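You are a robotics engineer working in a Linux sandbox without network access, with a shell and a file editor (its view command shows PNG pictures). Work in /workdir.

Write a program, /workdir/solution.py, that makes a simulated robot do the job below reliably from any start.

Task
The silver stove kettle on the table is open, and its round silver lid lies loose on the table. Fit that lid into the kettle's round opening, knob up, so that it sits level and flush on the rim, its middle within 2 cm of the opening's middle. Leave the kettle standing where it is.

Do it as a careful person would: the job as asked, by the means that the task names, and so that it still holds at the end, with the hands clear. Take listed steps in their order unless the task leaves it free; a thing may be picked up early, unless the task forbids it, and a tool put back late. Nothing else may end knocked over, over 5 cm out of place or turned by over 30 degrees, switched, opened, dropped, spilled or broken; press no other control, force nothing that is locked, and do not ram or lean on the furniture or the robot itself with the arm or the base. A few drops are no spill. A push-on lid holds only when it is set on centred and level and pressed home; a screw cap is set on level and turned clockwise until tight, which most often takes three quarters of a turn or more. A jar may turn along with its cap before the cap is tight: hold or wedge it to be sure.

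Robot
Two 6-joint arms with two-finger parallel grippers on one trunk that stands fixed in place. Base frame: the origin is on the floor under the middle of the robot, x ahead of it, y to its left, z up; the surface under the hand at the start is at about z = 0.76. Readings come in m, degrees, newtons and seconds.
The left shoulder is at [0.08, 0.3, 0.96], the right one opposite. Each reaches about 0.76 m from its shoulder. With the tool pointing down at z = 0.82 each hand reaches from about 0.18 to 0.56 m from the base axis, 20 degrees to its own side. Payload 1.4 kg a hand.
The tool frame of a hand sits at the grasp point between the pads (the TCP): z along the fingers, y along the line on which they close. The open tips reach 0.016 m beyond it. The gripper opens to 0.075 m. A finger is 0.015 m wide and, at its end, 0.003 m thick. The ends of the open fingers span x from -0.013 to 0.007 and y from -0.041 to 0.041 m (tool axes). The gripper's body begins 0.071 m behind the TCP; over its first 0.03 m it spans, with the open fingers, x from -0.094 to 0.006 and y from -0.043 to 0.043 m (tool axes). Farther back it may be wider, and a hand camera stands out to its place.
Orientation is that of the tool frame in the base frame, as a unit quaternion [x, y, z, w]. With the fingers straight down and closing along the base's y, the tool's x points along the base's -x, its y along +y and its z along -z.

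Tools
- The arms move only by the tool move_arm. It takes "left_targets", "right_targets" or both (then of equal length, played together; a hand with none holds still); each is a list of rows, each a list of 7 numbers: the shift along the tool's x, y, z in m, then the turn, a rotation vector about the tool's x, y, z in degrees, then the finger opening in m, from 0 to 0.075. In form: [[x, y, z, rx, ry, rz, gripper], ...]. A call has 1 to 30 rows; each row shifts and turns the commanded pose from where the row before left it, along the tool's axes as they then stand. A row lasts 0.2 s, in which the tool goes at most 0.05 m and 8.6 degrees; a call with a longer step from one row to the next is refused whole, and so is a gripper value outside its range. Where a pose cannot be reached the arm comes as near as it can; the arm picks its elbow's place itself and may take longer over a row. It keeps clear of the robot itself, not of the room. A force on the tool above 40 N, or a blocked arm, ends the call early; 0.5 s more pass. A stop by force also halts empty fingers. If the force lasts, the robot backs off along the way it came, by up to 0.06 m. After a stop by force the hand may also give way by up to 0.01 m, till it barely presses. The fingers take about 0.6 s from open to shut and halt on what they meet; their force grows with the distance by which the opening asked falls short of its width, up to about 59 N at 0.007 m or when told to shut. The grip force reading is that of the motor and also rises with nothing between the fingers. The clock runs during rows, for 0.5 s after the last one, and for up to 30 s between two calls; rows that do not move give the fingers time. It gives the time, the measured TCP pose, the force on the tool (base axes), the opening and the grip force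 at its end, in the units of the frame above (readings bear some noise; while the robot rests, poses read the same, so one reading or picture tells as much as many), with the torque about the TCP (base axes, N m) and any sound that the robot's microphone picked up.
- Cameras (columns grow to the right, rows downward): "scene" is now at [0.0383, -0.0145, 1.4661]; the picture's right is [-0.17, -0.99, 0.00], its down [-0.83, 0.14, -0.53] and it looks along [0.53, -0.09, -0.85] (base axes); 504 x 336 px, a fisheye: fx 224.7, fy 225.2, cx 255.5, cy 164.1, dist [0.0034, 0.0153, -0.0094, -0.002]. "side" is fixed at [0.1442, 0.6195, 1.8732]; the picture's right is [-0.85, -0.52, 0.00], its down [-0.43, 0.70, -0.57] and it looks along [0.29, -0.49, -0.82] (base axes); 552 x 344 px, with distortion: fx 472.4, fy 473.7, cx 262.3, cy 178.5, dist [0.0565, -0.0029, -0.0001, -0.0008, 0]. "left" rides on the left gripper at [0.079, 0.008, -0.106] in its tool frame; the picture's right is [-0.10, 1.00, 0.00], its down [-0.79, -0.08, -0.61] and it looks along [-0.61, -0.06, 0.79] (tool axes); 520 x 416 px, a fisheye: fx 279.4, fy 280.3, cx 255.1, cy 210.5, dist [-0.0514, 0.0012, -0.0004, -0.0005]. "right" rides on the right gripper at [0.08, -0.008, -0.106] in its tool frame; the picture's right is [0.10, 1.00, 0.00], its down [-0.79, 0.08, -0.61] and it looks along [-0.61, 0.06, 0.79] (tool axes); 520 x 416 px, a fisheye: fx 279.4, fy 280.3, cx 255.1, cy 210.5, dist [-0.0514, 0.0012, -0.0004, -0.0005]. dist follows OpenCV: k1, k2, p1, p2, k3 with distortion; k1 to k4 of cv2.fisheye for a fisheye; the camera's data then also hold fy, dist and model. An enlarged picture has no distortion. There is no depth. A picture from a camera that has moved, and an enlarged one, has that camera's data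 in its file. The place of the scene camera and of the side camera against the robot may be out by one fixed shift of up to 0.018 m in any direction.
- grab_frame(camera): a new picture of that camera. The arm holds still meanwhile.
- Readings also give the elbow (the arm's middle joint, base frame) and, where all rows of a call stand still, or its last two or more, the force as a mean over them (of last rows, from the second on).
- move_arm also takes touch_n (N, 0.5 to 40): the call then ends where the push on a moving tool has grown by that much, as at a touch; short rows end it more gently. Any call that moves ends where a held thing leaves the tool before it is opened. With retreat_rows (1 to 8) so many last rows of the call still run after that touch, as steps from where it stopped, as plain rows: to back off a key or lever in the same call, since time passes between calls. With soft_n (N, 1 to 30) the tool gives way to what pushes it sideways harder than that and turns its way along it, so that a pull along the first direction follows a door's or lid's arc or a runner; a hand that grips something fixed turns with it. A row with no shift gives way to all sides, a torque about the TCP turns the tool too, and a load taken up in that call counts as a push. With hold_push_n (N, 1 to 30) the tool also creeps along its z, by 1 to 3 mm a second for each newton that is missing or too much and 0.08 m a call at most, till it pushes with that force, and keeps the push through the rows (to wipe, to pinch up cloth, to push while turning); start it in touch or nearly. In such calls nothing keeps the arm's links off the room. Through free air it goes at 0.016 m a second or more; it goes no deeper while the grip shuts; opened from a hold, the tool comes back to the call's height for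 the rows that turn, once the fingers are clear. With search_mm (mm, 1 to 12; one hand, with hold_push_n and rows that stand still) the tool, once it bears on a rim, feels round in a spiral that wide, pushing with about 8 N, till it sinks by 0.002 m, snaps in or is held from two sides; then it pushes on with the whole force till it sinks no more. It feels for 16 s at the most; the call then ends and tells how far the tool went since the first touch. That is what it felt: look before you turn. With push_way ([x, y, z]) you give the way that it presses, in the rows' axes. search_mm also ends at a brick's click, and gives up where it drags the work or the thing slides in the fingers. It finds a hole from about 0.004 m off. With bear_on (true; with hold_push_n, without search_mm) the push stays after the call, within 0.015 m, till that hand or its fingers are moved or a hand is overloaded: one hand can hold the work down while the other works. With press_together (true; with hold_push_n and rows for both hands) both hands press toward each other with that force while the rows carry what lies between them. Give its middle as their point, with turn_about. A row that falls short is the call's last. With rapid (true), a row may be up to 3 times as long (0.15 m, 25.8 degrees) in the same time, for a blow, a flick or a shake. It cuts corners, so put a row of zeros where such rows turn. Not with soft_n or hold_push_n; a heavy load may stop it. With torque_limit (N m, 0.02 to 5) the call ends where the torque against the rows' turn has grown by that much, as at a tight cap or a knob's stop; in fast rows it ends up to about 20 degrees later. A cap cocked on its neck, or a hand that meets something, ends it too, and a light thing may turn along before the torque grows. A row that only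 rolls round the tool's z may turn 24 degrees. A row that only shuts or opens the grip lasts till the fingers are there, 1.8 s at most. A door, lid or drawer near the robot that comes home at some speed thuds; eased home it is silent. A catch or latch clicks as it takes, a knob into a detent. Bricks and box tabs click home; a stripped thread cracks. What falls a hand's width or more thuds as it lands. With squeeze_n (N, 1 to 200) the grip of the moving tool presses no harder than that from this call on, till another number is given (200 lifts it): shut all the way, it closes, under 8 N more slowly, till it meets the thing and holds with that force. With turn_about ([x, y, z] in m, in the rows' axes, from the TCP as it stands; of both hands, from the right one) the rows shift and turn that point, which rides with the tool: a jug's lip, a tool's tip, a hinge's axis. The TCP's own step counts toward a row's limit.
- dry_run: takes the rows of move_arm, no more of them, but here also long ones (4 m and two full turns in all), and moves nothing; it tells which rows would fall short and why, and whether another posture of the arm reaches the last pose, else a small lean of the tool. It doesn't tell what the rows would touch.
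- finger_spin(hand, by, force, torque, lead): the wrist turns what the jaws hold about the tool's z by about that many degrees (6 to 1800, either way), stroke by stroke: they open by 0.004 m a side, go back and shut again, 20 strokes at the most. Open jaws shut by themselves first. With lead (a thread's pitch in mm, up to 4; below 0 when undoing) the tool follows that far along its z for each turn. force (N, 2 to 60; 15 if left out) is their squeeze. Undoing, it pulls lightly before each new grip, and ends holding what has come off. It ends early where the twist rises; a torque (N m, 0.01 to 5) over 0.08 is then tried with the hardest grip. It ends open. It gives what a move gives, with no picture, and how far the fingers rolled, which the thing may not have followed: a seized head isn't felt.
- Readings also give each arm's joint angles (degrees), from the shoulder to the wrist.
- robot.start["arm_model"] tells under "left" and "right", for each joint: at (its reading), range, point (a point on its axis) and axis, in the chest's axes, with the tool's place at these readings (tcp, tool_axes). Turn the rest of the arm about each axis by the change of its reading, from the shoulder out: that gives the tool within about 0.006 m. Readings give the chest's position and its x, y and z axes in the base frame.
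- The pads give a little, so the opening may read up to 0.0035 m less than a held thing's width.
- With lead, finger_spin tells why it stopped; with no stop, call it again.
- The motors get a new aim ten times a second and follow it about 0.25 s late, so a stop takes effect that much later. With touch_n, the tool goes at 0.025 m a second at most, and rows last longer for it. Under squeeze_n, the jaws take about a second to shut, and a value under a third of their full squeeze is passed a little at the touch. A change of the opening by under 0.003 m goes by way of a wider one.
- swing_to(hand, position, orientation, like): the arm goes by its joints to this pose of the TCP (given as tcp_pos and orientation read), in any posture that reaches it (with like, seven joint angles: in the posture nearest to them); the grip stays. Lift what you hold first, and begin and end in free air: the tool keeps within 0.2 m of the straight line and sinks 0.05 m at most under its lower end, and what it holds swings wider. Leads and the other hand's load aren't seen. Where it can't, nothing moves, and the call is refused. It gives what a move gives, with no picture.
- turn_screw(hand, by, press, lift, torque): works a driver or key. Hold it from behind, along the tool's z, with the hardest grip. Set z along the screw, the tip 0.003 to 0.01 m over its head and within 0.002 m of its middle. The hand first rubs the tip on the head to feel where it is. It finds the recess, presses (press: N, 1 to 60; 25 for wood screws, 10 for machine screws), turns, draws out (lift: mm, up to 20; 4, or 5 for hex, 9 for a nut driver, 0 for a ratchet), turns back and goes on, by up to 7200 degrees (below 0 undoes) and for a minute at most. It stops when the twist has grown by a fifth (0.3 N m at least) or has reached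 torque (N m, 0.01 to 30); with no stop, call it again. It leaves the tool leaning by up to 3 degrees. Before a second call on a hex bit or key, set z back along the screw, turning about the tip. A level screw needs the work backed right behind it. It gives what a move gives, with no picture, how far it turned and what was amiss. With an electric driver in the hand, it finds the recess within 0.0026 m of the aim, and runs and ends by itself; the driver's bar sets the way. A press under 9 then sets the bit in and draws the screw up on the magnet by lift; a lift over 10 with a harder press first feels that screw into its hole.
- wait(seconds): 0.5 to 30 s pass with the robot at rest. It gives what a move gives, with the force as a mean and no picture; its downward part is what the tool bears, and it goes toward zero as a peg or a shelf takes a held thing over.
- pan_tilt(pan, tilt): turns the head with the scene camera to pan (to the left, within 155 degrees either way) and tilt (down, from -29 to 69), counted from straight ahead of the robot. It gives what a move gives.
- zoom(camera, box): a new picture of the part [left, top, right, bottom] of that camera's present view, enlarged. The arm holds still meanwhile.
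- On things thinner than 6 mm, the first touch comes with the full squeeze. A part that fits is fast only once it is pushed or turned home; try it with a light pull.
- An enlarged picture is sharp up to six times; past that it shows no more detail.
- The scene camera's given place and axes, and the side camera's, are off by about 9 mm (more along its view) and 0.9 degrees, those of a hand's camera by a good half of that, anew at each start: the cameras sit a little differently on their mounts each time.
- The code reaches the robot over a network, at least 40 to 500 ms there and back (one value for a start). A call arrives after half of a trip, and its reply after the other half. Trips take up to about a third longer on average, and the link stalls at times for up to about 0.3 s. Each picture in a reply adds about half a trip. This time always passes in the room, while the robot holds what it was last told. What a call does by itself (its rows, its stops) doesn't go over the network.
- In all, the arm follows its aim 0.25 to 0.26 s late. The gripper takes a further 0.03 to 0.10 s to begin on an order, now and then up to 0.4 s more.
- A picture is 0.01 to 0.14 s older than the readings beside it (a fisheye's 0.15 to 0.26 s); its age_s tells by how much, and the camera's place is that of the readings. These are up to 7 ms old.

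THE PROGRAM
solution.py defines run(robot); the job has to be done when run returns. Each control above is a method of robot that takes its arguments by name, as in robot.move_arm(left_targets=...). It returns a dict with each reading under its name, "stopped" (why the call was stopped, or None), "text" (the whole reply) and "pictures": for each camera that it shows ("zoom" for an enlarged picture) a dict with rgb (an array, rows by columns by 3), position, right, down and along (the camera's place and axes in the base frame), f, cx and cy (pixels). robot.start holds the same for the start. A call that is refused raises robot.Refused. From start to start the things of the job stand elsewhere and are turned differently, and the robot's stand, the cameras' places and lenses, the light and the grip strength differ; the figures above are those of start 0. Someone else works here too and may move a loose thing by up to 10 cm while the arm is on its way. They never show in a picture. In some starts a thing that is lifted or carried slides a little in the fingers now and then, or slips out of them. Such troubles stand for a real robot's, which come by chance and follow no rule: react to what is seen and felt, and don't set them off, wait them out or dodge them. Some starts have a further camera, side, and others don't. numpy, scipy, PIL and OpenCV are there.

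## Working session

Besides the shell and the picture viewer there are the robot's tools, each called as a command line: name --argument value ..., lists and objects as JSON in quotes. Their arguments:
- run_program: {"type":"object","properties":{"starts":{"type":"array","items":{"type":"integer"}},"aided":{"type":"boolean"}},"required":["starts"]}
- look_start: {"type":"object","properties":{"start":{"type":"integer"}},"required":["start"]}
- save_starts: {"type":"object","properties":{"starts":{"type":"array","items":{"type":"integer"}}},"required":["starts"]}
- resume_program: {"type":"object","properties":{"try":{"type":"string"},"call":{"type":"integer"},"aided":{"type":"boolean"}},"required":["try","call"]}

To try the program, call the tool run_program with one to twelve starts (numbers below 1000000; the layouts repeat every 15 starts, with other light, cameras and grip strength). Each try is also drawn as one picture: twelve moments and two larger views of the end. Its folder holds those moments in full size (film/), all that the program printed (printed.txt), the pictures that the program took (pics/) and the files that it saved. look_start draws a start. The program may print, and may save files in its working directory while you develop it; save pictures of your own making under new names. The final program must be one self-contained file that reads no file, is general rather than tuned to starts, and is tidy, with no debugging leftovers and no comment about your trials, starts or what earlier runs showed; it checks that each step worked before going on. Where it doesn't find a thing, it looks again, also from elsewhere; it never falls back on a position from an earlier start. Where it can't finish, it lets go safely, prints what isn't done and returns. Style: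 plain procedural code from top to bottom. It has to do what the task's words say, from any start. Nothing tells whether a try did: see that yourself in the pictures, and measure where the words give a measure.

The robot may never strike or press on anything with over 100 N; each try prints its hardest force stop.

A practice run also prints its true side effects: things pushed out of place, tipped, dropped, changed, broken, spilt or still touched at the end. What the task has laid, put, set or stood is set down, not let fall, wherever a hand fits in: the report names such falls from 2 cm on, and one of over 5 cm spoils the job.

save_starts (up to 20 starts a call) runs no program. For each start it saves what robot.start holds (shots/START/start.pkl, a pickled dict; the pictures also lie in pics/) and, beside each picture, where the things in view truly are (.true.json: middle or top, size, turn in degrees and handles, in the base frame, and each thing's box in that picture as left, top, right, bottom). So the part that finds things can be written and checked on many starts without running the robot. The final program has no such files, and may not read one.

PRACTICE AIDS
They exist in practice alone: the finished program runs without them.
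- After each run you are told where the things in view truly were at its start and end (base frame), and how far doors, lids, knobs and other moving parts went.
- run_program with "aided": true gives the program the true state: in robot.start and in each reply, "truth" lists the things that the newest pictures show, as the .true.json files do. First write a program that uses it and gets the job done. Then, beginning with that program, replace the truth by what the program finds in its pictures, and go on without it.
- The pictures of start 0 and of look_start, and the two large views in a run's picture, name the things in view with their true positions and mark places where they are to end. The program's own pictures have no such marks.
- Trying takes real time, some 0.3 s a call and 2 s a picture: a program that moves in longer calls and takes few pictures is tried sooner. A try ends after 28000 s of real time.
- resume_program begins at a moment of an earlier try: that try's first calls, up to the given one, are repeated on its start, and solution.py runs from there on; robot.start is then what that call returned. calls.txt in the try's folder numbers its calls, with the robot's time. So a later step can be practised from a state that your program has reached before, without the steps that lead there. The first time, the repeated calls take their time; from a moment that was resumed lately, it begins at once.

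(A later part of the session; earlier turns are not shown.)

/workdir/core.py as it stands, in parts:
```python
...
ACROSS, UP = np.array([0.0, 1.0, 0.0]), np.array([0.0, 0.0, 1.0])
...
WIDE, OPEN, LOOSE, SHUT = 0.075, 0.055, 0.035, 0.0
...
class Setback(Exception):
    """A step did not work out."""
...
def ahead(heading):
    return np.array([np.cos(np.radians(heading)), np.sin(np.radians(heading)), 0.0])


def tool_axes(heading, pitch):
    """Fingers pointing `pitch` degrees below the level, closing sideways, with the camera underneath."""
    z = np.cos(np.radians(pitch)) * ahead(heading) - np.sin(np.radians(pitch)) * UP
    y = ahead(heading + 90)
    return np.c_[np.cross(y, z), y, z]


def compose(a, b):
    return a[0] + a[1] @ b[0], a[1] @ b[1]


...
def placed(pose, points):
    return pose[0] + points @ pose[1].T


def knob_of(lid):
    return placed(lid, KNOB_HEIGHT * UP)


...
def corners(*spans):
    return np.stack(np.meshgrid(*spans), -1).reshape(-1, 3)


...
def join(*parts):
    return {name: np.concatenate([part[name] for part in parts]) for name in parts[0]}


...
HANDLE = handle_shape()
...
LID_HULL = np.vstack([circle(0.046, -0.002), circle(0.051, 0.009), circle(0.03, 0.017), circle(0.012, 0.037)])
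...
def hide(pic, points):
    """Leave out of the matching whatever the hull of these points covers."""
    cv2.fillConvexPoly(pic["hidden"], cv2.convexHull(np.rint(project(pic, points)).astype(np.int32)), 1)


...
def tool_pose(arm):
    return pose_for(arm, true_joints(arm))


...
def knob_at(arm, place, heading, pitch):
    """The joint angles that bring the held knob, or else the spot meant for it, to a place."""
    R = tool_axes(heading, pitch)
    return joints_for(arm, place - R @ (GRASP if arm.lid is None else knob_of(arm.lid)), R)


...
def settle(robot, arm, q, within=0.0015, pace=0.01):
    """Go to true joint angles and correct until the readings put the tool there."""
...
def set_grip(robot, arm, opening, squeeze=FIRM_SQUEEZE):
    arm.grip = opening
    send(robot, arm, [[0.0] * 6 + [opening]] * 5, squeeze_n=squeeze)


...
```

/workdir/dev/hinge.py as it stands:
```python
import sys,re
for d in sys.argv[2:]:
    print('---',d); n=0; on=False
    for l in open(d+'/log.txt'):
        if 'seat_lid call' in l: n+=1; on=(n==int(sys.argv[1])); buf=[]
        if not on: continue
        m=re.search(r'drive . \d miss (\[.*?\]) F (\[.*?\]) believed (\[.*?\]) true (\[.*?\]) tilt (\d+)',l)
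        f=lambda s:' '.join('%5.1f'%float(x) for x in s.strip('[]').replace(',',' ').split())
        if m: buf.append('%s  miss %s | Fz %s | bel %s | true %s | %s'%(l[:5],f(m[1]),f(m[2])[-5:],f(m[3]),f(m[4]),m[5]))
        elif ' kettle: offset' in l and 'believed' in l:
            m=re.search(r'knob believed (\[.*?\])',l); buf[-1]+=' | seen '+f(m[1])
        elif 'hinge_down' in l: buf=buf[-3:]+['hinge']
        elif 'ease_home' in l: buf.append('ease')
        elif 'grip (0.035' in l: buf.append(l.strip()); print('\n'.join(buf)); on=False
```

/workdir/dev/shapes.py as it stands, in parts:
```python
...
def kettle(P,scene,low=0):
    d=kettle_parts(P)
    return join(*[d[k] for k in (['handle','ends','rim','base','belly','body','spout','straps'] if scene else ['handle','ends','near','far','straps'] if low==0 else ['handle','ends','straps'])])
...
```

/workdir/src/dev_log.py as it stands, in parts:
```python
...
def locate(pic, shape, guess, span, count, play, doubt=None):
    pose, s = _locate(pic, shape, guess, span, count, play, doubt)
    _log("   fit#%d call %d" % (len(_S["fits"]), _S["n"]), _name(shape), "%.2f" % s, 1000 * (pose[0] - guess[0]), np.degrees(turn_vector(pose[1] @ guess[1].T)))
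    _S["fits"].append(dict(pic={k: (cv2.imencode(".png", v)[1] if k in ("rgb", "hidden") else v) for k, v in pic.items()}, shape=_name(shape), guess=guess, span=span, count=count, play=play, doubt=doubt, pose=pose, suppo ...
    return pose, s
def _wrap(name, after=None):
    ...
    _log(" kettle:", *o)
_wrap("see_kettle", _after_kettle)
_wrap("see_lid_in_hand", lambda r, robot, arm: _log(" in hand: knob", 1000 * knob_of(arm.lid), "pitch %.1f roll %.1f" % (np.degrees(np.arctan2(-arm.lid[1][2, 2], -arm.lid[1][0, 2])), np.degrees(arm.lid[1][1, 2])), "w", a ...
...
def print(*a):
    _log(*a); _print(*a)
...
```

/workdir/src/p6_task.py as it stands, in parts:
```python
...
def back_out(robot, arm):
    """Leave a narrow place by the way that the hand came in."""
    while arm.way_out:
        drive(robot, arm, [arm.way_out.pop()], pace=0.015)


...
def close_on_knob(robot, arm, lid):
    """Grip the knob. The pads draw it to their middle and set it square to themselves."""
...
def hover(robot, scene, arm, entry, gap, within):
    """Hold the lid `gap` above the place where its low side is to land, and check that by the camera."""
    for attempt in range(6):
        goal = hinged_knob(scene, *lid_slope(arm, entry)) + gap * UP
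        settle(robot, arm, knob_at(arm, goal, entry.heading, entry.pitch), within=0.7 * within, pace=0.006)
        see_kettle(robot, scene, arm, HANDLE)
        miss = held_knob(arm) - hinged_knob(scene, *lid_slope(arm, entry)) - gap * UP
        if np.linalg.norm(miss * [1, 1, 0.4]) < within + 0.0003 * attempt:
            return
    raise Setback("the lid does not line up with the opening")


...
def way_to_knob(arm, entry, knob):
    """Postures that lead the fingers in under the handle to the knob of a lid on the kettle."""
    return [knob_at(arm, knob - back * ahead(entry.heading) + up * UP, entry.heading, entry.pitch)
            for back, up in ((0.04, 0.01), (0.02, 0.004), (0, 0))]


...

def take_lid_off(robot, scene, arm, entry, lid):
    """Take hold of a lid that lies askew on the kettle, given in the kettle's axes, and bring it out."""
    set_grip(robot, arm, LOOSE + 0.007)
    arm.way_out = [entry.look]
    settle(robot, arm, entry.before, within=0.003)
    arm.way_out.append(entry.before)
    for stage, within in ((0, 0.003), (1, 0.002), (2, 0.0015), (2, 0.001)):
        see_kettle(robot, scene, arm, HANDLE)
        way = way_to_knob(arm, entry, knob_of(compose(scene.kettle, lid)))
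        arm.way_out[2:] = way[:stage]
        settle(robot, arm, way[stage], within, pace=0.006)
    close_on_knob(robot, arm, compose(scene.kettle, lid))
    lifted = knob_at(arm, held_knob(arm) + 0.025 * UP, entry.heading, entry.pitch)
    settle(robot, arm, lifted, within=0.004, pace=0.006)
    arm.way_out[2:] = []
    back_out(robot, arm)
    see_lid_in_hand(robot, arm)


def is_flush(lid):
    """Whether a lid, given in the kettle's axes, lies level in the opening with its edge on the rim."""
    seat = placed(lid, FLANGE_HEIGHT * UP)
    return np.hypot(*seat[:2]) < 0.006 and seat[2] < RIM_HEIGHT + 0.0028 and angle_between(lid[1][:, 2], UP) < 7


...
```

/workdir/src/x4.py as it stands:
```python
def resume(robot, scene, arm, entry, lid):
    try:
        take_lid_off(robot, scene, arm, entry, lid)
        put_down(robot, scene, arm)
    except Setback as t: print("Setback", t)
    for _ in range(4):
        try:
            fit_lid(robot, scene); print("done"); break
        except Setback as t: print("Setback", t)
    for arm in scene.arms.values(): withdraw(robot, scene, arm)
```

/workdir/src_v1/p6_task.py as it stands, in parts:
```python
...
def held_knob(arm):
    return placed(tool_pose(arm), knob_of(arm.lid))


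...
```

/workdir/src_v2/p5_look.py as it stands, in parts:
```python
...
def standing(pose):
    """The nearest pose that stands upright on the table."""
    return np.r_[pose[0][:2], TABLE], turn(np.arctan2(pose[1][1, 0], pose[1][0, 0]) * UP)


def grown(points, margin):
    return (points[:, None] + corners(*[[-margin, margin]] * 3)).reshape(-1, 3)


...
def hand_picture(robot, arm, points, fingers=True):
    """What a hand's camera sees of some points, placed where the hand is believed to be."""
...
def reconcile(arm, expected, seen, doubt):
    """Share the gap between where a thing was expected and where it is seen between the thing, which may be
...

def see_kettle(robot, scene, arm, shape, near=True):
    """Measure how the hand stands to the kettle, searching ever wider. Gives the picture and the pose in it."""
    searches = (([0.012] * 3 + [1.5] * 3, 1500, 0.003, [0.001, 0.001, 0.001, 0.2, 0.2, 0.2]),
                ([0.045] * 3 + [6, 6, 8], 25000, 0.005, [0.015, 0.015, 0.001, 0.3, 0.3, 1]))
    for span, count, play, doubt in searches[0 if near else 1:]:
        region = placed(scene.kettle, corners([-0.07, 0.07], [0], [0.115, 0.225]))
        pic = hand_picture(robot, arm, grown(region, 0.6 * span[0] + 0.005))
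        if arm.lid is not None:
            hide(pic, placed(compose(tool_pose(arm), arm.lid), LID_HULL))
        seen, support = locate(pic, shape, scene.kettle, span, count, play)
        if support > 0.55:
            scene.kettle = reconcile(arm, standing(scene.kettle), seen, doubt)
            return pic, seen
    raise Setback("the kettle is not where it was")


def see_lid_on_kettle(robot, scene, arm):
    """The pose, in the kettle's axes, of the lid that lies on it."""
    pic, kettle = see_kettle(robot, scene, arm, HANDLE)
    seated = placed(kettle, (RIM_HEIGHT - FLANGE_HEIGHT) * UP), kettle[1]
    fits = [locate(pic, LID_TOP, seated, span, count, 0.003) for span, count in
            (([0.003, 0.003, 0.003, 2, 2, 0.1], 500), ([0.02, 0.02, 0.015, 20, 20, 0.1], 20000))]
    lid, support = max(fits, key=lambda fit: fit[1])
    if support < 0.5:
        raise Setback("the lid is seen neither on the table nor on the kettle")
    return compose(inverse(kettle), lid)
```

View /workdir/v/f.png

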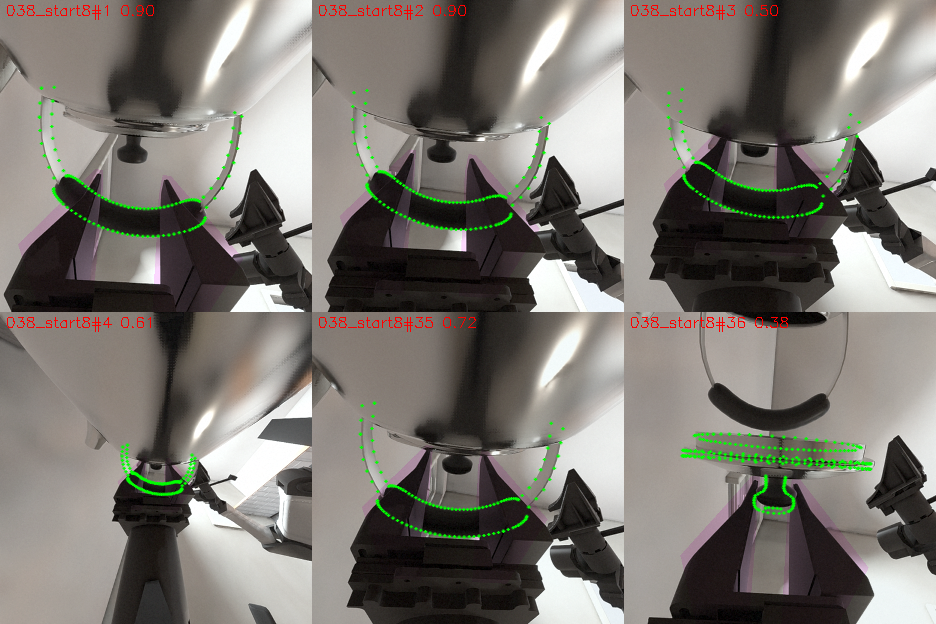

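View /workdir/runs/038_start8/film.png

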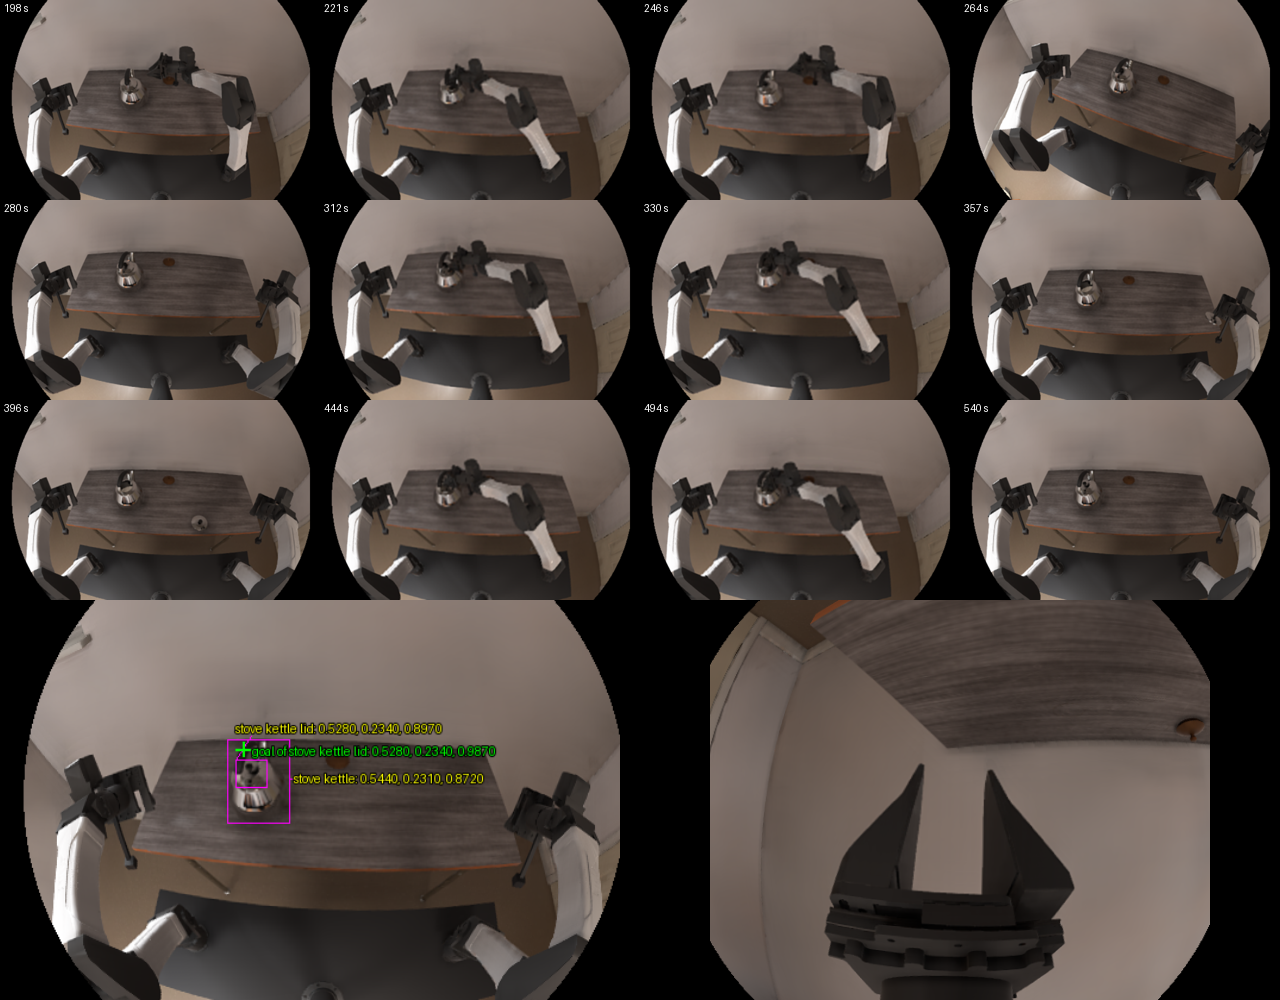

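```bash
cd /workdir && cat > dev/c2.py <<'EOF'
import sys,numpy as np
sys.path.insert(0,'/workdir')
import core as C
# gap between the fingers' upper edge and the handle's grip, for a knob at (fwd, z)
a=np.linspace(-0.667,0.667,60); arc=np.c_[0.0775*np.sin(a),0*a,0.2134-0.0775*(1-np.cos(a))]
H=np.vstack([arc+[0,s*0.0022,0] for s in(-1,1)])
edge=np.array([[-0.0048,0.016],[-0.0156,0.005],[-0.0386,-0.03],[-0.07,-0.05]])
t=np.linspace(0,3,90); e=np.c_[np.interp(t,range(4),edge[:,0]),np.interp(t,range(4),edge[:,1])]
def gap(fwd,z,pitch,skew,opening):
    R=C.tool_axes(90+skew,pitch); knob=np.array([0,0,z])+fwd*C.ahead(90+skew); p=knob-R@C.GRASP
    P=np.vstack([np.c_[e[:,0],s*(opening/2+w+0*e[:,0]),e[:,1]] for s in(-1,1) for w in (0,0.006)])@R.T+p
    return 1000*(np.linalg.norm(P[:,None]-H,axis=-1).min()-0.0105)
for name,f,z,o in (('seat',-.002,.153,.022),('release',-.002,.155,.035),('regrip',.0066,.157,.042),('regrip2',.003,.157,.035),('lift8',.003,.165,.022),('lift15',.003,.172,.022),('lift25',.003,.182,.022),('diag',-.004,.170,.022),('diag',-.015,.178,.022),('hover',-.021,.184,.022),('hover',-.021,.176,.022)):
    print(name,f,z,[round(gap(f,z,p,s,o),1) for p in (4,7,11) for s in (0,15)])
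EOF
python3 dev/c2.py; python3 - <<'EOF'
import re,glob
v=[]
for d in glob.glob('/workdir/runs/02[3-8]_*'):
    on=False
    for l in open(d+'/log.txt'):
        if 'hinge_down call' in l: on=True
        if 'ease_home call' in l or 'let_go call' in l: on=False
        m=re.search(r'HANDLE (0\.\d+)',l)
        if on and m: v.append(float(m[1]))
v.sort(); print(len(v),v[:15],v[len(v)//2])
EOF
```

```text
seat -0.002 0.153 [np.float64(22.9), np.float64(18.1), np.float64(21.1), np.float64(16.2), np.float64(18.5), np.float64(13.6)]
release -0.002 0.155 [np.float64(19.3), np.float64(13.4), np.float64(17.7), np.float64(11.7), np.float64(15.4), np.float64(9.3)]
regrip 0.0066 0.157 [np.float64(11.7), np.float64(5.8), np.float64(9.9), np.float64(3.8), np.float64(7.3), np.float64(1.1)]
regrip2 0.003 0.157 [np.float64(15.0), np.float64(9.5), np.float64(13.2), np.float64(7.6), np.float64(10.7), np.float64(5.0)]
lift8 0.003 0.165 [np.float64(10.7), np.float64(6.8), np.float64(9.1), np.float64(5.0), np.float64(6.7), np.float64(2.5)]
lift15 0.003 0.172 [np.float64(5.3), np.float64(1.7), np.float64(3.8), np.float64(0.1), np.float64(1.8), np.float64(-2.1)]
lift25 0.003 0.182 [np.float64(-2.5), np.float64(-5.7), np.float64(-3.7), np.float64(-7.0), np.float64(-5.3), np.float64(-8.6)]
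diag -0.004 0.17 [np.float64(11.0), np.float64(7.0), np.float64(9.8), np.float64(5.7), np.float64(8.0), np.float64(3.8)]
diag -0.015 0.178 [np.float64(11.3), np.float64(7.3), np.float64(10.7), np.float64(6.6), np.float64(9.9), np.float64(5.6)]
hover -0.021 0.184 [np.float64(11.1), np.float64(6.5), np.float64(10.7), np.float64(6.0), np.float64(10.0), np.float64(5.5)]
hover -0.021 0.176 [np.float64(16.5), np.float64(12.0), np.float64(16.0), np.float64(11.5), np.float64(15.4), np.float64(10.7)]
170 [0.58, 0.58, 0.62, 0.64, 0.65, 0.65, 0.65, 0.68, 0.69, 0.69, 0.69, 0.69, 0.7, 0.7, 0.7] 0.8
```

```bash
cd /workdir && python3 - <<'EOF'
s=open('src/p6_task.py').read()
a=s.index('def take_lid_off'); b=s.index('def is_flush')
s=s[:a]+'''def take_lid_off(robot, scene, arm, entry, lid):
    """Take hold of a lid that lies askew on the kettle, given in the kettle's axes, and bring it out."""
    set_grip(robot, arm, LOOSE)
    arm.way_out = [entry.look]
    settle(robot, arm, entry.before, within=0.003)
    arm.way_out.append(entry.before)
    for stage, within in enumerate((0.003, 0.0015, 0.0015)):
        see_kettle(robot, scene, arm, HANDLE)
        way = way_to_knob(arm, entry, knob_of(compose(scene.kettle, lid)) - 0.002 * ahead(entry.heading))
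        arm.way_out[2:] = way[:stage]
        settle(robot, arm, way[stage], within, pace=0.006)
    close_on_knob(robot, arm, compose(scene.kettle, lid))
    knob, arm.way_out[2:] = held_knob(arm), []
    for back, up in ((0.001, 0.009), (0.007, 0.016), (0.02, 0.025)):
        place = knob - back * ahead(entry.heading) + up * UP
        settle(robot, arm, knob_at(arm, place, entry.heading, entry.pitch), within=0.003, pace=0.004)
    back_out(robot, arm)


'''+s[b:]
s=s.replace("""        see_kettle(robot, scene, arm, HANDLE)
        tilt = np.interp""","""        match_kettle(robot, scene, arm, HANDLE, near=True)
        tilt = np.interp""")
open('src/p6_task.py','w').write(s)

s=open('src/p5_look.py').read()
a=s.index('def see_kettle'); b=s.index('def see_lid_on_kettle')
s=s[:a]+'''def match_kettle(robot, scene, arm, shape, near):
    """Measure how the hand stands to the kettle. Gives the picture and the pose in it, or None if it is not seen."""
    if near:
        span, count, play, doubt = [0.012] * 3 + [1.5] * 3, 1500, 0.003, [0.001] * 3 + [0.2] * 3
    else:
        span, count, play, doubt = [0.045] * 3 + [6, 6, 8], 25000, 0.005, [0.015, 0.015, 0.001, 0.3, 0.3, 1]
    region = placed(scene.kettle, corners([-0.07, 0.07], [0], [0.115, 0.225]))
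    pic = hand_picture(robot, arm, grown(region, 0.6 * span[0] + 0.005))
    if arm.lid is not None:
        hide(pic, placed(compose(tool_pose(arm), arm.lid), LID_HULL))
    seen, support = locate(pic, shape, scene.kettle, span, count, play)
    if support < 0.55:
        return None
    scene.kettle = reconcile(arm, standing(scene.kettle), seen, doubt)
    return pic, seen


def see_kettle(robot, scene, arm, shape, near=True):
    """Measure the kettle, searching wider if it is not close to where it was."""
    found = (near and match_kettle(robot, scene, arm, shape, True)) or match_kettle(robot, scene, arm, shape, False)
    if not found:
        raise Setback("the kettle is not where it was")
    return found


'''+s[b:]
open('src/p5_look.py','w').write(s)
s=open('src/dev_log.py').read()
s=s.replace('_wrap("see_kettle", _after_kettle)','_wrap("match_kettle", _after_kettle)')
open('src/dev_log.py','w').write(s)
EOF
python3 dev/mkresume.py src/x4.py 023_start8:103 023_start17:116 023_start6:154
```

```text
023_start8 103 take_lid_again
023_start17 116 take_lid_again
023_start6 154 take_lid_again
```

resume_program --try "023_start8" --call 103 --aided true

```text
start 8: the program ran to its end; ended at 397 s after 99 calls; force stops 0; side effects: none; picture: runs/041_start8/film.png
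truly, at the start (base frame, m): stove kettle lid middle [0.415, 0.027, 0.778], turned -87.0 degrees; stove kettle middle [0.559, 0.211, 0.872], turned -173.0 degrees; teapot lid middle [0.69, -0.021, 0.78], turned 90.0 degrees
truly, at the end (base frame, m): stove kettle lid middle [0.542, 0.209, 0.897], turned -42.0 degrees; stove kettle middle [0.559, 0.211, 0.872], turned -174.0 degrees
done
```

resume_program --try "023_start6" --call 154 --aided true

```text
start 6: the program ran to its end; ended at 615 s after 206 calls; force stops 0; side effects: none; picture: runs/042_start6/film.png
truly, at the start (base frame, m): stove kettle lid middle [0.589, -0.074, 0.778], turned 168.0 degrees; stove kettle middle [0.503, 0.262, 0.872], turned 108.0 degrees; teapot lid middle [0.74, -0.031, 0.78], turned 90.0 degrees
truly, at the end (base frame, m): stove kettle lid middle [0.497, 0.277, 0.897], turned -138.0 degrees; stove kettle middle [0.503, 0.262, 0.872], turned 108.0 degrees
Setback the lid did not lie flush
done
```

```bash
cd /workdir && for r in $(ls -d runs/* | tail -2); do echo == $r; grep -v "entry \|kettle: $" $r/log.txt | sed 's/offset \[[^]]*\]//' | cut -c1-150 | awk '/fit_lid call/{exit} {print}'; python3 dev/hinge.py 1 $r | cut -c1-140; done
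```

```text
== runs/041_start8
  0.0 take_lid_off call 0
200.2  grip (0.035,) 0.0346 0.1 (array([  3.1,  -0.7, 157. ]), 11)
203.5    drive r 1 miss [0.7 0.2 7.6] F [-5.6, -4.5, 0.9]
204.9    drive r 1 miss [1.3 0.2 2.4] F [-2.9, -2.7, -0.4]
204.9    fit#0 call 4 HANDLE 0.93 [-4.1  2.3  0.5] [0.2 0.3 0.2]
204.9  kettle: 
208.3    drive r 1 miss [2.  0.6 1.6] F [-7.0, -4.6, 1.3]
208.3    fit#1 call 6 HANDLE 0.90 [-0.7 -0.6 -0.1] [-0.1  0.2  0.1]
208.3  kettle: 
211.3    drive r 1 miss [ 0.   0.2 -0.6] F [-6.4, -6.3, -0.1]
211.3    fit#2 call 8 HANDLE 0.89 [0.1 0.2 0.7] [ 0.1 -0.2  0. ]
211.3  kettle: 
214.4    drive r 1 miss [-0.1 -1.  -0.2] F [-4.7, -5.4, 0.1]
216.8  grip (0.0,) 0.0221 21.1 (array([  4.1,  -0.6, 157. ]), 10)
219.2    drive r 1 miss [ 0.5  0.  -7. ] F [3.5, 2.9, -3.3] believed [  6.9  -0.6 158.8] true [  3.    0.3 157. ] tilt 10 w 0.0221
220.9    drive r 1 miss [-0.   0.  -3.3] F [7.8, 5.3, -3.3] believed [  6.3  -0.6 162.5] true [  3.1  -0.7 161. ] tilt 10 w 0.0221
222.5    drive r 1 miss [-1.4 -1.  -3.1] F [4.4, 3.4, -2.1] believed [  4.9  -1.7 162.7] true [  2.    0.2 161. ] tilt 10 w 0.0221
223.9    drive r 1 miss [-0.5  0.3 -2.9] F [2.2, 1.7, -3.1] believed [  5.8  -0.4 162.9] true [  2.    0.2 161. ] tilt 10 w 0.0221
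226.0    drive r 1 miss [-0.8 -0.4 -3.8] F [2.9, 1.8, -3.0] believed [ -0.5  -1.  169.1] true [ -2.2   1.8 168. ] tilt 10 w 0.0221
227.6    drive r 1 miss [-0.7  2.5 -2.4] F [6.2, 5.3, -2.9] believed [ -0.4   1.9 170.4] true [ -3.3   2.7 169. ] tilt 10 w 0.0221
230.2    drive r 1 miss [-1.2  0.9 -4.3] F [-7.4, -5.2, 0.5] believed [ -0.9   0.3 168.4] true [ -3.3   2.7 168. ] tilt 10 w 0.0221
231.9    drive r 1 miss [-0.   1.5 -4. ] F [-10.2, -7.9, 1.4] believed [  0.3   0.9 168.8] true [ -3.2   1.7 169. ] tilt 10 w 0.0221
234.6    drive r 1 miss [-0.1  1.3 -1.9] F [5.8, 3.3, -3.4] believed [  0.2   0.7 171. ] true [ -3.2   1.7 169. ] tilt 10 w 0.0221
236.8    drive r 1 miss [1.5 0.4 0.3] F [6.4, 4.3, -3.1] believed [-11.2  -0.2 182.2] true [-12.5   3.7 181. ] tilt 11 w 0.0221
238.9    drive r 1 miss [3.1 0.3 7.7] F [9.0, 6.5, -2.5]
241.3    drive r 1 miss [-1.7  0.   3.7] F [4.2, 1.9, -1.5]
241.3 put_down call 22
246.7    drive r 1 miss [0.9 0.7 3.5] F [2.0, 1.6, -1.0]
249.8    drive r 1 miss [-0.8  0.5 -0.9] F [-2.1, -3.4, 0.5]
252.4    drive r 1 miss [ 3.2 -1.8  0.9] F [-0.7, -1.4, 1.5]
254.3  grip (0.0, 2) 0.0226 5.8 (array([-312.1,   64.7,   48. ]), 23)
259.3    drive r 6 miss [ 4.5 -1.6  4. ] F [0.3, 1.3, 3.8]
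259.3 let_go call 27
262.6  grip (0.055, 2) 0.0546 0.1 (array([-325.6,   72. ,   33. ]), 0)
264.4    drive r 1 miss [ 2.8 -1.5  3.3] F [1.9, 1.2, -2.0]
266.4    drive r 1 miss [ 0.2 -2.2  2.3] F [0.5, 1.5, -2.7]
--- runs/041_start8
hinge
333.6  miss  -0.7  -0.5   1.3 | Fz   1.4 | bel -24.2  -0.7 170.2 | true -22.3   1.3 172.0 | 32
337.3  miss  -0.4   1.4   1.4 | Fz   1.6 | bel -19.5   1.4 168.1 | true -19.3   1.8 170.0 | 28 | seen -19.4   1.1 167.9
340.1  miss  -0.8   1.2   1.3 | Fz   0.4 | bel -14.8   1.1 164.7 | true -14.3   1.3 167.0 | 22 | seen -14.6   0.8 164.8
342.7  miss   0.4   0.5   1.4 | Fz   0.5 | bel -11.0   0.5 161.5 | true -10.2   0.8 164.0 | 17 | seen -10.6   0.3 161.5
345.3  miss   0.1   0.3   4.5 | Fz   1.3 | bel -10.4   0.2 161.1 | true -10.2   0.8 163.0 | 16 | seen -10.4   0.4 161.2
348.7  miss   0.9   0.5   6.0 | Fz   1.5 | bel  -9.5   0.5 160.4 | true  -8.2   1.1 162.0 | 14 | seen  -9.0   0.8 159.8
351.6  miss   0.1  -0.5   6.3 | Fz   2.3 | bel -10.1  -0.6 159.2 | true  -8.2   1.0 162.0 | 14 | seen  -8.7   0.9 159.6
355.1  miss   1.6   0.3   8.5 | Fz   0.8 | bel  -8.5   0.3 159.1 | true  -7.2   1.2 161.0 | 13 | seen  -8.0   1.1 159.1
358.5  miss   2.3   1.0  10.3 | Fz   2.9 | bel  -7.8   1.0 158.4 | true  -7.1   0.2 161.0 | 12 | seen  -7.9   0.9 158.4
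362.4  miss   2.2   0.1  12.6 | Fz   2.3 | bel  -7.6  -0.0 158.1 | true  -6.9  -0.9 160.0 | 11 | seen  -7.6   0.2 157.9
366.5  miss   2.5   0.3  13.8 | Fz   2.3 | bel  -6.9   0.2 156.8 | true  -6.0  -0.7 159.0 | 10 | seen  -6.5   0.2 157.2
370.8  miss   3.1   0.6  14.0 | Fz   2.4 | bel  -5.7   0.6 156.2 | true  -5.0  -0.6 158.0 | 9 | seen  -5.7   0.4 156.1
375.0  miss   2.8   0.8  14.2 | Fz   2.4 | bel  -5.3   0.7 155.2 | true  -4.0  -0.5 158.0 | 8 | seen  -5.1   0.4 155.7
379.9  grip (0.035, 2) 0.0346 0.0 (array([  0.,   0., 152.]), 0)
== runs/042_start6
  0.0 take_lid_off call 0
254.2  grip (0.035,) 0.0346 0.1 (array([  3.7,  -1.4, 157. ]), 11)
257.4    drive l 1 miss [-2.1  3.9 -3.1] F [-3.8, 1.4, 1.7]
258.8    drive l 1 miss [-2.   0.1 -4.7] F [-3.2, 0.7, 2.4]
260.0    drive l 1 miss [-0.8  2.8 -4.1] F [-0.8, -0.5, -4.9]
261.2    drive l 1 miss [ 0.5 -2.1  0.9] F [0.9, 0.3, -1.9]
261.2    fit#0 call 6 HANDLE 0.89 [-0.6  2.5  5.4] [ 0.4 -0.1 -0.1]
261.2  kettle: 
264.0    drive l 1 miss [-1.2 -0.4 -0.9] F [-2.8, -0.4, 1.0]
264.0    fit#1 call 8 HANDLE 0.84 [-1.2  3.   0.4] [ 0.1 -0.   0.1]
264.0  kettle: 
266.6    drive l 1 miss [ 0.5  0.4 -0. ] F [-3.6, 1.0, 1.4]
266.6    fit#2 call 10 HANDLE 0.77 [-0.8 -0.4 -0.2] [-0.1  0.2  0. ]
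266.6  kettle: 
269.2    drive l 1 miss [ 0.3 -1.2  1.2] F [-4.4, 0.2, 1.6]
270.5    drive l 1 miss [ 0.7 -1.  -0. ] F [-3.4, 0.8, -1.0]
272.7  grip (0.0,) 0.0219 23.5 (array([  5.2,  -3.1, 158. ]), 7)
274.4    drive l 1 miss [-1.3  1.6 -5.8] F [-0.1, -1.3, -4.1] believed [  2.2  -0.8 160.7] true [  2.8  -1.1 160. ] tilt 6 w 0.0219
275.8    drive l 1 miss [-1.2  0.2 -2. ] F [0.1, 0.5, -4.1] believed [  2.3  -2.2 164.7] true [  2.8  -1.1 164. ] tilt 6 w 0.0219
277.6    drive l 1 miss [ 0.5  1.6 -3. ] F [3.9, -0.6, -3.0] believed [ -2.   -0.8 170.6] true [ -1.9   0.7 170. ] tilt 6 w 0.0219
278.9    drive l 1 miss [-0.5 -0.8 -1.6] F [2.2, 0.2, -2.2] believed [ -3.   -3.3 172. ] true [ -2.6  -1.2 171. ] tilt 6 w 0.0219
281.1    drive l 1 miss [ 0.9 -1.3  2.8] F [2.8, -0.8, -0.9] believed [-14.6  -3.8 185.5] true [-13.7  -2.3 185. ] tilt 7 w 0.0219
282.6    drive l 1 miss [ 0.4 -0.8 -0.3] F [-0.7, -0.1, 2.1] believed [-15.1  -3.3 182.3] true [-14.6  -1.9 183. ] tilt 7 w 0.0219
284.4    drive l 1 miss [1.6 0.1 1.3] F [2.9, -0.2, -1.3]
286.8    drive l 1 miss [ 1.7 -1.1  7.7] F [4.0, -0.5, 0.5]
286.8 put_down call 21
292.5    drive l 1 miss [-6.2 -5.5 -3.5] F [-2.2, 5.4, 0.7]
295.1    drive l 1 miss [ 1.4 -2.2  3.3] F [-2.2, 4.6, 0.9]
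296.3    drive l 1 miss [-0.1  0.1  0.5] F [-0.2, 0.2, 1.0]
298.7    drive l 1 miss [0.5 4.3 0.8] F [-0.1, -0.2, 1.6]
300.4  grip (0.0, 2) 0.0224 6.9 (array([ 353.4, -352.9,   48. ]), 26)
306.2    drive l 6 miss [ 6.8 -2.3  6.2] F [2.5, -4.7, -0.7]
306.2 let_go call 27
309.1  grip (0.055, 2) 0.0545 0.1 (array([ 354.7, -346. ,   33. ]), 0)
310.7    drive l 1 miss [ 1.5  1.1 -1.8] F [2.8, -5.0, -2.0]
312.7    drive l 1 miss [0.1 1.5 1.2] F [1.1, -4.0, -1.4]
--- runs/042_start6
hinge
387.4  miss   1.1  -0.5   4.0 | Fz   3.5 | bel -20.6  -0.8 172.1 | true -16.7   0.8 174.0 | 33
391.1  miss   1.8  -1.4   3.6 | Fz   1.2 | bel -15.6  -1.5 169.3 | true -13.7  -2.4 171.0 | 31 | seen -15.9  -2.3 170.0
393.6  miss   3.1  -2.1   5.4 | Fz   1.5 | bel -14.3  -2.4 169.0 | true -11.4  -2.3 170.0 | 30 | seen -14.3  -2.7 168.9
396.0  miss   1.0  -1.1   5.1 | Fz   2.9 | bel -14.6  -1.3 167.7 | true -11.1  -1.3 170.0 | 29 | seen -14.4  -1.1 168.3
399.2  miss   3.0  -1.9   5.6 | Fz   0.9 | bel -11.6  -2.0 167.4 | true  -8.3  -2.3 168.0 | 25 | seen -11.6  -2.1 166.6
401.5  miss   1.3  -1.1   5.4 | Fz   2.9 | bel -10.9  -1.1 165.5 | true  -8.0  -1.3 168.0 | 24 | seen -11.0  -1.5 165.8
404.0  miss   1.3  -1.3   6.0 | Fz   3.1 | bel -10.4  -1.4 165.2 | true  -8.0  -1.3 167.0 | 23 | seen -10.6  -1.2 165.1
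406.8  miss   1.8  -0.7   5.6 | Fz   0.0 | bel  -9.7  -0.8 164.0 | true  -6.7  -0.7 166.0 | 22 | seen  -9.8  -0.6 164.1
409.3  miss   2.0   0.3   6.0 | Fz   2.3 | bel  -9.2   0.2 163.3 | true  -6.3   0.2 165.0 | 21 | seen  -9.2   0.1 163.3
412.0  miss   1.6  -1.0   6.4 | Fz   1.6 | bel  -9.3  -1.1 163.0 | true  -5.4  -0.2 165.0 | 20 | seen  -8.7   0.2 162.9
415.2  miss   4.0  -2.3   6.9 | Fz   0.5 | bel  -6.8  -2.4 161.0 | true  -2.6  -1.2 163.0 | 17 | seen  -6.5  -1.4 161.0
417.9  miss   3.9  -0.6   8.1 | Fz   2.3 | bel  -6.4  -0.7 160.3 | true  -2.6  -1.2 163.0 | 17 | seen  -6.1  -1.0 160.5
420.8  miss   4.6  -0.9  10.4 | Fz   2.2 | bel  -5.7  -0.9 160.0 | true  -2.6  -1.2 162.0 | 16 | seen  -5.7  -0.8 159.8
424.2  miss   5.0  -0.8  11.6 | Fz   2.3 | bel  -5.2  -0.9 158.6 | true  -1.3  -0.6 162.0 | 15 | seen  -5.0  -0.8 159.0
427.7  miss   5.1  -0.6  12.4 | Fz   3.1 | bel  -4.9  -0.6 158.5 | true  -1.3  -0.6 161.0 | 14 | seen  -4.8  -0.6 158.6
431.4  miss   5.6  -0.9  13.7 | Fz   3.1 | bel  -4.3  -1.0 157.4 | true  -0.3  -0.9 160.0 | 13 | seen  -3.9  -0.6 157.4
435.2  miss   6.0  -0.3  14.1 | Fz   2.4 | bel  -3.0  -0.3 156.6 | true   0.0   0.0 159.0 | 12 | seen  -3.2  -0.4 156.3
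438.9  miss   5.7  -0.2  13.7 | Fz   3.6 | bel  -2.4  -0.2 155.0 | true   0.9  -0.3 158.0 | 10 | seen  -2.4  -0.6 155.1
442.6  miss   5.4  -0.8  14.5 | Fz   1.3 | bel  -1.9  -0.9 154.6 | true   1.9  -0.7 157.0 | 9 | seen  -1.7  -0.8 154.6
446.6  grip (0.035, 2) 0.0346 0.2 (array([  2.8,  -1.1, 157. ]), 8)
```

```bash
cd /workdir && r=runs/042_start6; grep -v "entry " $r/log.txt | cut -c1-190 | awk '/take_lid call/{n++} n>=1{print} /hinge_down call/{if(n>=1) exit}' | sed -n '1,70p'
```

```text
323.2 take_lid call 38
331.4  grip (0.055,) 0.0545 0.0 (array([-312., -385.,   33.]), 0)
340.8    drive l 3 miss [-2.3  0.1 -1.2] F [-2.5, 4.5, 0.3]
340.8    fit#9 call 42 LID_FROM_SIDE 0.73 [-30.1 -15.9  -4.6] [-0.4 -0.1  0. ]
340.8  on table: moved 34 knob in tool [ 37.5 -33.9  83. ] offset [ 0.2  1.2  1.5 -1.9 -0.8  1. ] [[0.371, -0.201, 0.793]]
344.2    drive l 1 miss [ 0.4 -0.6  0.3] F [-2.4, 5.4, 2.5]
344.2    fit#10 call 44 LID_FROM_SIDE 0.73 [-3.1  2.3  0.5] [-1.9 -0.9 -0. ]
344.2  on table: moved 5 knob in tool [ 7.1 -0.4 30. ] offset [ 0.2  0.1  2.1  0.5 -0.8  0.8] [[0.371, -0.201, 0.793]]
346.6    drive l 1 miss [2.9 2.6 2.1] F [-2.8, 4.3, 1.3]
348.0    drive l 1 miss [-2.5 -1.2 -2.5] F [0.7, -2.4, -2.4]
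349.2    drive l 1 miss [-1.5 -0.  -1.5] F [0.8, -1.7, -1.6]
350.5    drive l 1 miss [-0.5  0.3 -0.4] F [0.9, -2.3, -1.7]
350.5    fit#11 call 49 LID_FROM_SIDE 0.79 [0.5 0.7 1.6] [ 0.4 -0.2 -0. ]
350.5  on table: moved 2 knob in tool [-2.7  0.3  4. ] offset [ 0.2  0.2  2.2  0.6 -1.   1. ] [[0.371, -0.201, 0.793]]
354.4  grip (0.0,) 0.0219 22.4 (array([ 319. , -379.2,   33. ]), 0)
356.5    drive l 1 miss [-0.9 -0.3 -3.5] F [1.4, 0.3, -3.4]
356.5    fit#12 call 52 LID_FROM_SIDE 0.79 [-1.1  2.1 -1.8] [ 0.8 -0.2 -0. ]
356.5  in hand: knob [0.  0.  3.5] pitch 37.8 roll -0.6 w 0.0219
356.5 approach_kettle call 52
362.8    drive l 1 miss [-0.7  0.4  1.1] F [2.6, -4.7, 0.8]
362.8    fit#13 call 54 LID_FROM_SIDE 0.80 [-0.  -0.2 -0.1] [-0.4 -0.  -0. ]
362.8  in hand: knob [ 0.1 -0.   3.5] pitch 37.7 roll -0.3 w 0.0219
362.8    fit#14 call 55 OPEN_KETTLE 0.74 [-34.9   8.7  -7.9] [ 2.1 -0.5 -1.9]
362.8  kettle: offset [ 1.6  0.7 -0.8  3.6 -1.5  3.2] knob believed [-96.6 -11.4 250.2] true-believed [ 2.4  0.6 -2.2] tilt 32 / 30
366.4    drive l 1 miss [ 1.2 -0.  -0.8] F [3.6, -0.8, -0.9]
366.4    fit#15 call 57 OPEN_KETTLE 0.72 [-0.1 -1.6 -1. ] [ 0.2  0.2 -0.1]
366.4  kettle: offset [ 2.6  0.1 -1.4  5.3 -2.5  3.6] knob believed [-126.     2.6  241.1] true-believed [ 2.7  1.  -3.1] tilt 32 / 30
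366.4 carry_in call 57
370.0    drive l 1 miss [ 0.8  0.8 -7.3] F [-4.0, -0.3, 1.0]
371.2    drive l 1 miss [ 1.2 -0.6  0.7] F [2.1, 0.1, -1.8]
371.2    fit#16 call 60 HANDLE 0.70 [2.6 0.4 0.4] [-0.2 -0.1 -0.1]
371.2  kettle: offset [ 2.2 -0.4 -1.3  5.8 -2.1  3.7] knob believed [-60.8  -0.4 187.5] true-believed [ 2.3  0.7 -0.5] tilt 33 / 31
374.4    drive l 1 miss [ 0.3 -1.8 -1.1] F [-4.1, 0.5, 0.9] believed [-21.6  -2.  183. ] true [-20.7  -4.2 183. ] tilt 33 w 0.0219
374.4    fit#17 call 62 HANDLE 0.87 [-0.5  3.9  0.5] [0.2 0.2 0.1]
374.4  kettle: offset [ 1.7 -0.2 -1.4  5.7 -1.7  4. ] knob believed [-22.7  -5.1 182.5] true-believed [3.  0.5 0.5] tilt 33 / 31
376.4    drive l 1 miss [ 1.   0.1 -0.4] F [2.9, -2.3, -1.1] believed [-20.9  -0.1 183.7] true [-18.    0.2 183. ] tilt 32 w 0.0219
376.4    fit#18 call 64 HANDLE 0.80 [-0.1  0.2  0.8] [ 0. -0.  0.]
376.4  kettle: offset [ 1.7  0.  -1.4  5.5 -1.7  4. ] knob believed [-20.7  -0.3 182.8] true-believed [2.6 0.5 0.2] tilt 32 / 30
376.4    fit#19 call 65 LID_FROM_SIDE 0.82 [ 0.1  0.  -0. ] [-0.1  0.2  0. ]
376.4  in hand: knob [0.  0.  3.7] pitch 37.5 roll -0.3 w 0.0219
379.5    drive l 1 miss [-0.2 -0.8 -1.7] F [0.4, 0.0, 2.0] believed [-21.9  -1.  174.3] true [-19.    0.5 175. ] tilt 32 w 0.0219
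380.7    drive l 1 miss [-0.4  0.8 -1.5] F [0.1, 0.1, 2.9] believed [-22.2   0.7 174.4] true [-19.6   1.9 176. ] tilt 32 w 0.0219
382.1    drive l 1 miss [ 1.  -0.4  2.6] F [0.6, -0.1, -1.9] believed [-20.7  -0.7 178.7] true [-18.    0.1 179. ] tilt 33 w 0.0219
383.4    drive l 1 miss [ 0.5 -0.9  2.6] F [-0.9, 0.4, -2.4] believed [-21.3  -1.1 178.6] true [-18.    0.2 179. ] tilt 33 w 0.0219
384.6    drive l 1 miss [ 0.1 -0.2  0.2] F [1.0, -0.4, -4.1] believed [-21.7  -0.4 176.2] true [-18.6   1.5 177. ] tilt 32 w 0.0219
384.6    fit#20 call 71 HANDLE 0.83 [ 0.5 -1.   0.1] [0.1 0.1 0. ]
384.6  kettle: offset [ 1.9 -0.1 -1.1  5.2 -2.   4. ] knob believed [-22.    1.  176.1] true-believed [3.4 0.5 0.9] tilt 32 / 31
384.6 seat_lid call 71
384.6 hinge_down call 71
```

```bash
cd /workdir && cat > dev/c3.py <<'EOF'
import re,glob,sys
for d in sorted(sum([glob.glob(a) for a in sys.argv[1:]],[])):
    rows=[]; last=None
    for l in open(d+'/log.txt'):
        m=re.search(r'knob believed \[(.*?)\] true-believed \[(.*?)\] tilt (\d+) / (\d+)',l)
        if m: last=(m[1].split(),m[2].split(),int(m[3])-int(m[4]))
        if 'in hand: knob' in l: hand=l.split('in hand:')[1].strip()[:44]
        if 'carry_in call' in l: look=last
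        if 'hinge_down call' in l and 'look' in dir() and look:
            f=lambda x:' '.join('%5.1f'%float(v) for v in x[1])+' dt %2d'%x[2]
            print(d[5:].ljust(12),'look',f(look),'| hover',f(last),'|',hand); look=None
EOF
python3 dev/c3.py 'runs/023_*' 'runs/03[7-9]_*' 'runs/04*'; python3 dev/vf.py 3 0.75 042_start6:14,15,16,18,19,20
```

```text
023_start0   look   3.5   0.6  -0.8 dt  1 | hover   2.4   0.7   1.8 dt -1 | knob [-1.7 -0.1  5. ] pitch 38.0 roll 0.1 w 
023_start1   look   2.6  -1.4   3.0 dt -1 | hover   0.0  -0.3   1.4 dt -1 | knob [0.2 0.2 4. ] pitch 37.2 roll 0.1 w 0.0
023_start10  look   3.1  -0.8   2.4 dt -1 | hover   1.6   0.4   0.7 dt -1 | knob [0.6 0.1 3.1] pitch 37.2 roll -0.2 w 0.
023_start11  look   4.0   0.1  -1.7 dt  1 | hover   1.0  -0.8   1.0 dt  1 | knob [-2.9 -0.1  6.4] pitch 37.3 roll 0.3 w 
023_start12  look   2.3   1.1   2.7 dt -1 | hover   0.4   0.4   1.8 dt -1 | knob [-1.5  0.1  5.6] pitch 37.8 roll -0.3 w
023_start13  look   2.2   0.0   2.2 dt -1 | hover   0.5   0.4   2.1 dt -1 | knob [-0.4  0.1  4. ] pitch 36.8 roll -0.2 w
023_start14  look   2.5   0.2   1.9 dt -1 | hover   0.9   0.3   1.3 dt -1 | knob [1.  0.1 4.6] pitch 37.2 roll 0.1 w 0.0
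023_start17  look   2.5  -2.4   2.7 dt -1 | hover   1.0   0.1   1.5 dt -1 | knob [-1.4  0.2  5.3] pitch 37.4 roll 0.6 w 
023_start6   look   2.6  -0.3   1.7 dt -1 | hover   1.7  -0.4   1.8 dt -1 | knob [-0.8 -0.   5.3] pitch 37.7 roll 0.0 w 
023_start7   look   2.3  -0.2   1.6 dt -1 | hover  -0.5  -0.3   0.1 dt  0 | knob [-0.1  0.1  4.3] pitch 37.4 roll -0.1 w
023_start8   look   2.6   3.1   2.4 dt -1 | hover   0.6   1.1   1.4 dt -2 | knob [-0.7  0.1  4.9] pitch 36.6 roll -0.1 w
023_start9   look   2.6  -0.1   3.1 dt -1 | hover   0.0  -0.4   1.9 dt -1 | knob [-0.9  0.1  4.8] pitch 37.9 roll -0.3 w
037_start6   look   2.6   0.3   2.4 dt -1 | hover   1.0  -0.6   2.4 dt -1 | knob [ 1.4 -0.1  4.1] pitch 37.4 roll -0.5 w
038_start8   look   2.1   1.1   2.3 dt -1 | hover   0.1  -0.3   1.1 dt -1 | knob [-2.5  0.1  6. ] pitch 37.3 roll 0.2 w 
039_start14  look   1.9   1.1   2.2 dt -1 | hover   0.4   0.8   1.8 dt -1 | knob [-1.7  0.   6.4] pitch 37.4 roll -0.1 w
040_start17  look   3.6  -2.2   3.3 dt -1 | hover   1.0  -0.6   2.0 dt -1 | knob [-0.6  0.2  6.2] pitch 37.5 roll 0.4 w 
041_start8   look   2.9   1.6   2.4 dt -1 | hover   0.5   0.9   1.0 dt -1 | knob [0.6 0.2 3.9] pitch 36.7 roll -0.2 w 0.
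042_start6   look   2.7   1.0  -3.1 dt  2 | hover   3.4   0.5   0.9 dt  1 | knob [0.  0.  3.7] pitch 37.5 roll -0.3 w 0.
042_start6   look   2.4   0.9   1.9 dt  0 | hover   1.5  -1.1   1.8 dt -2 | knob [-1.1 -0.1  4.6] pitch 37.9 roll -0.7 w
```

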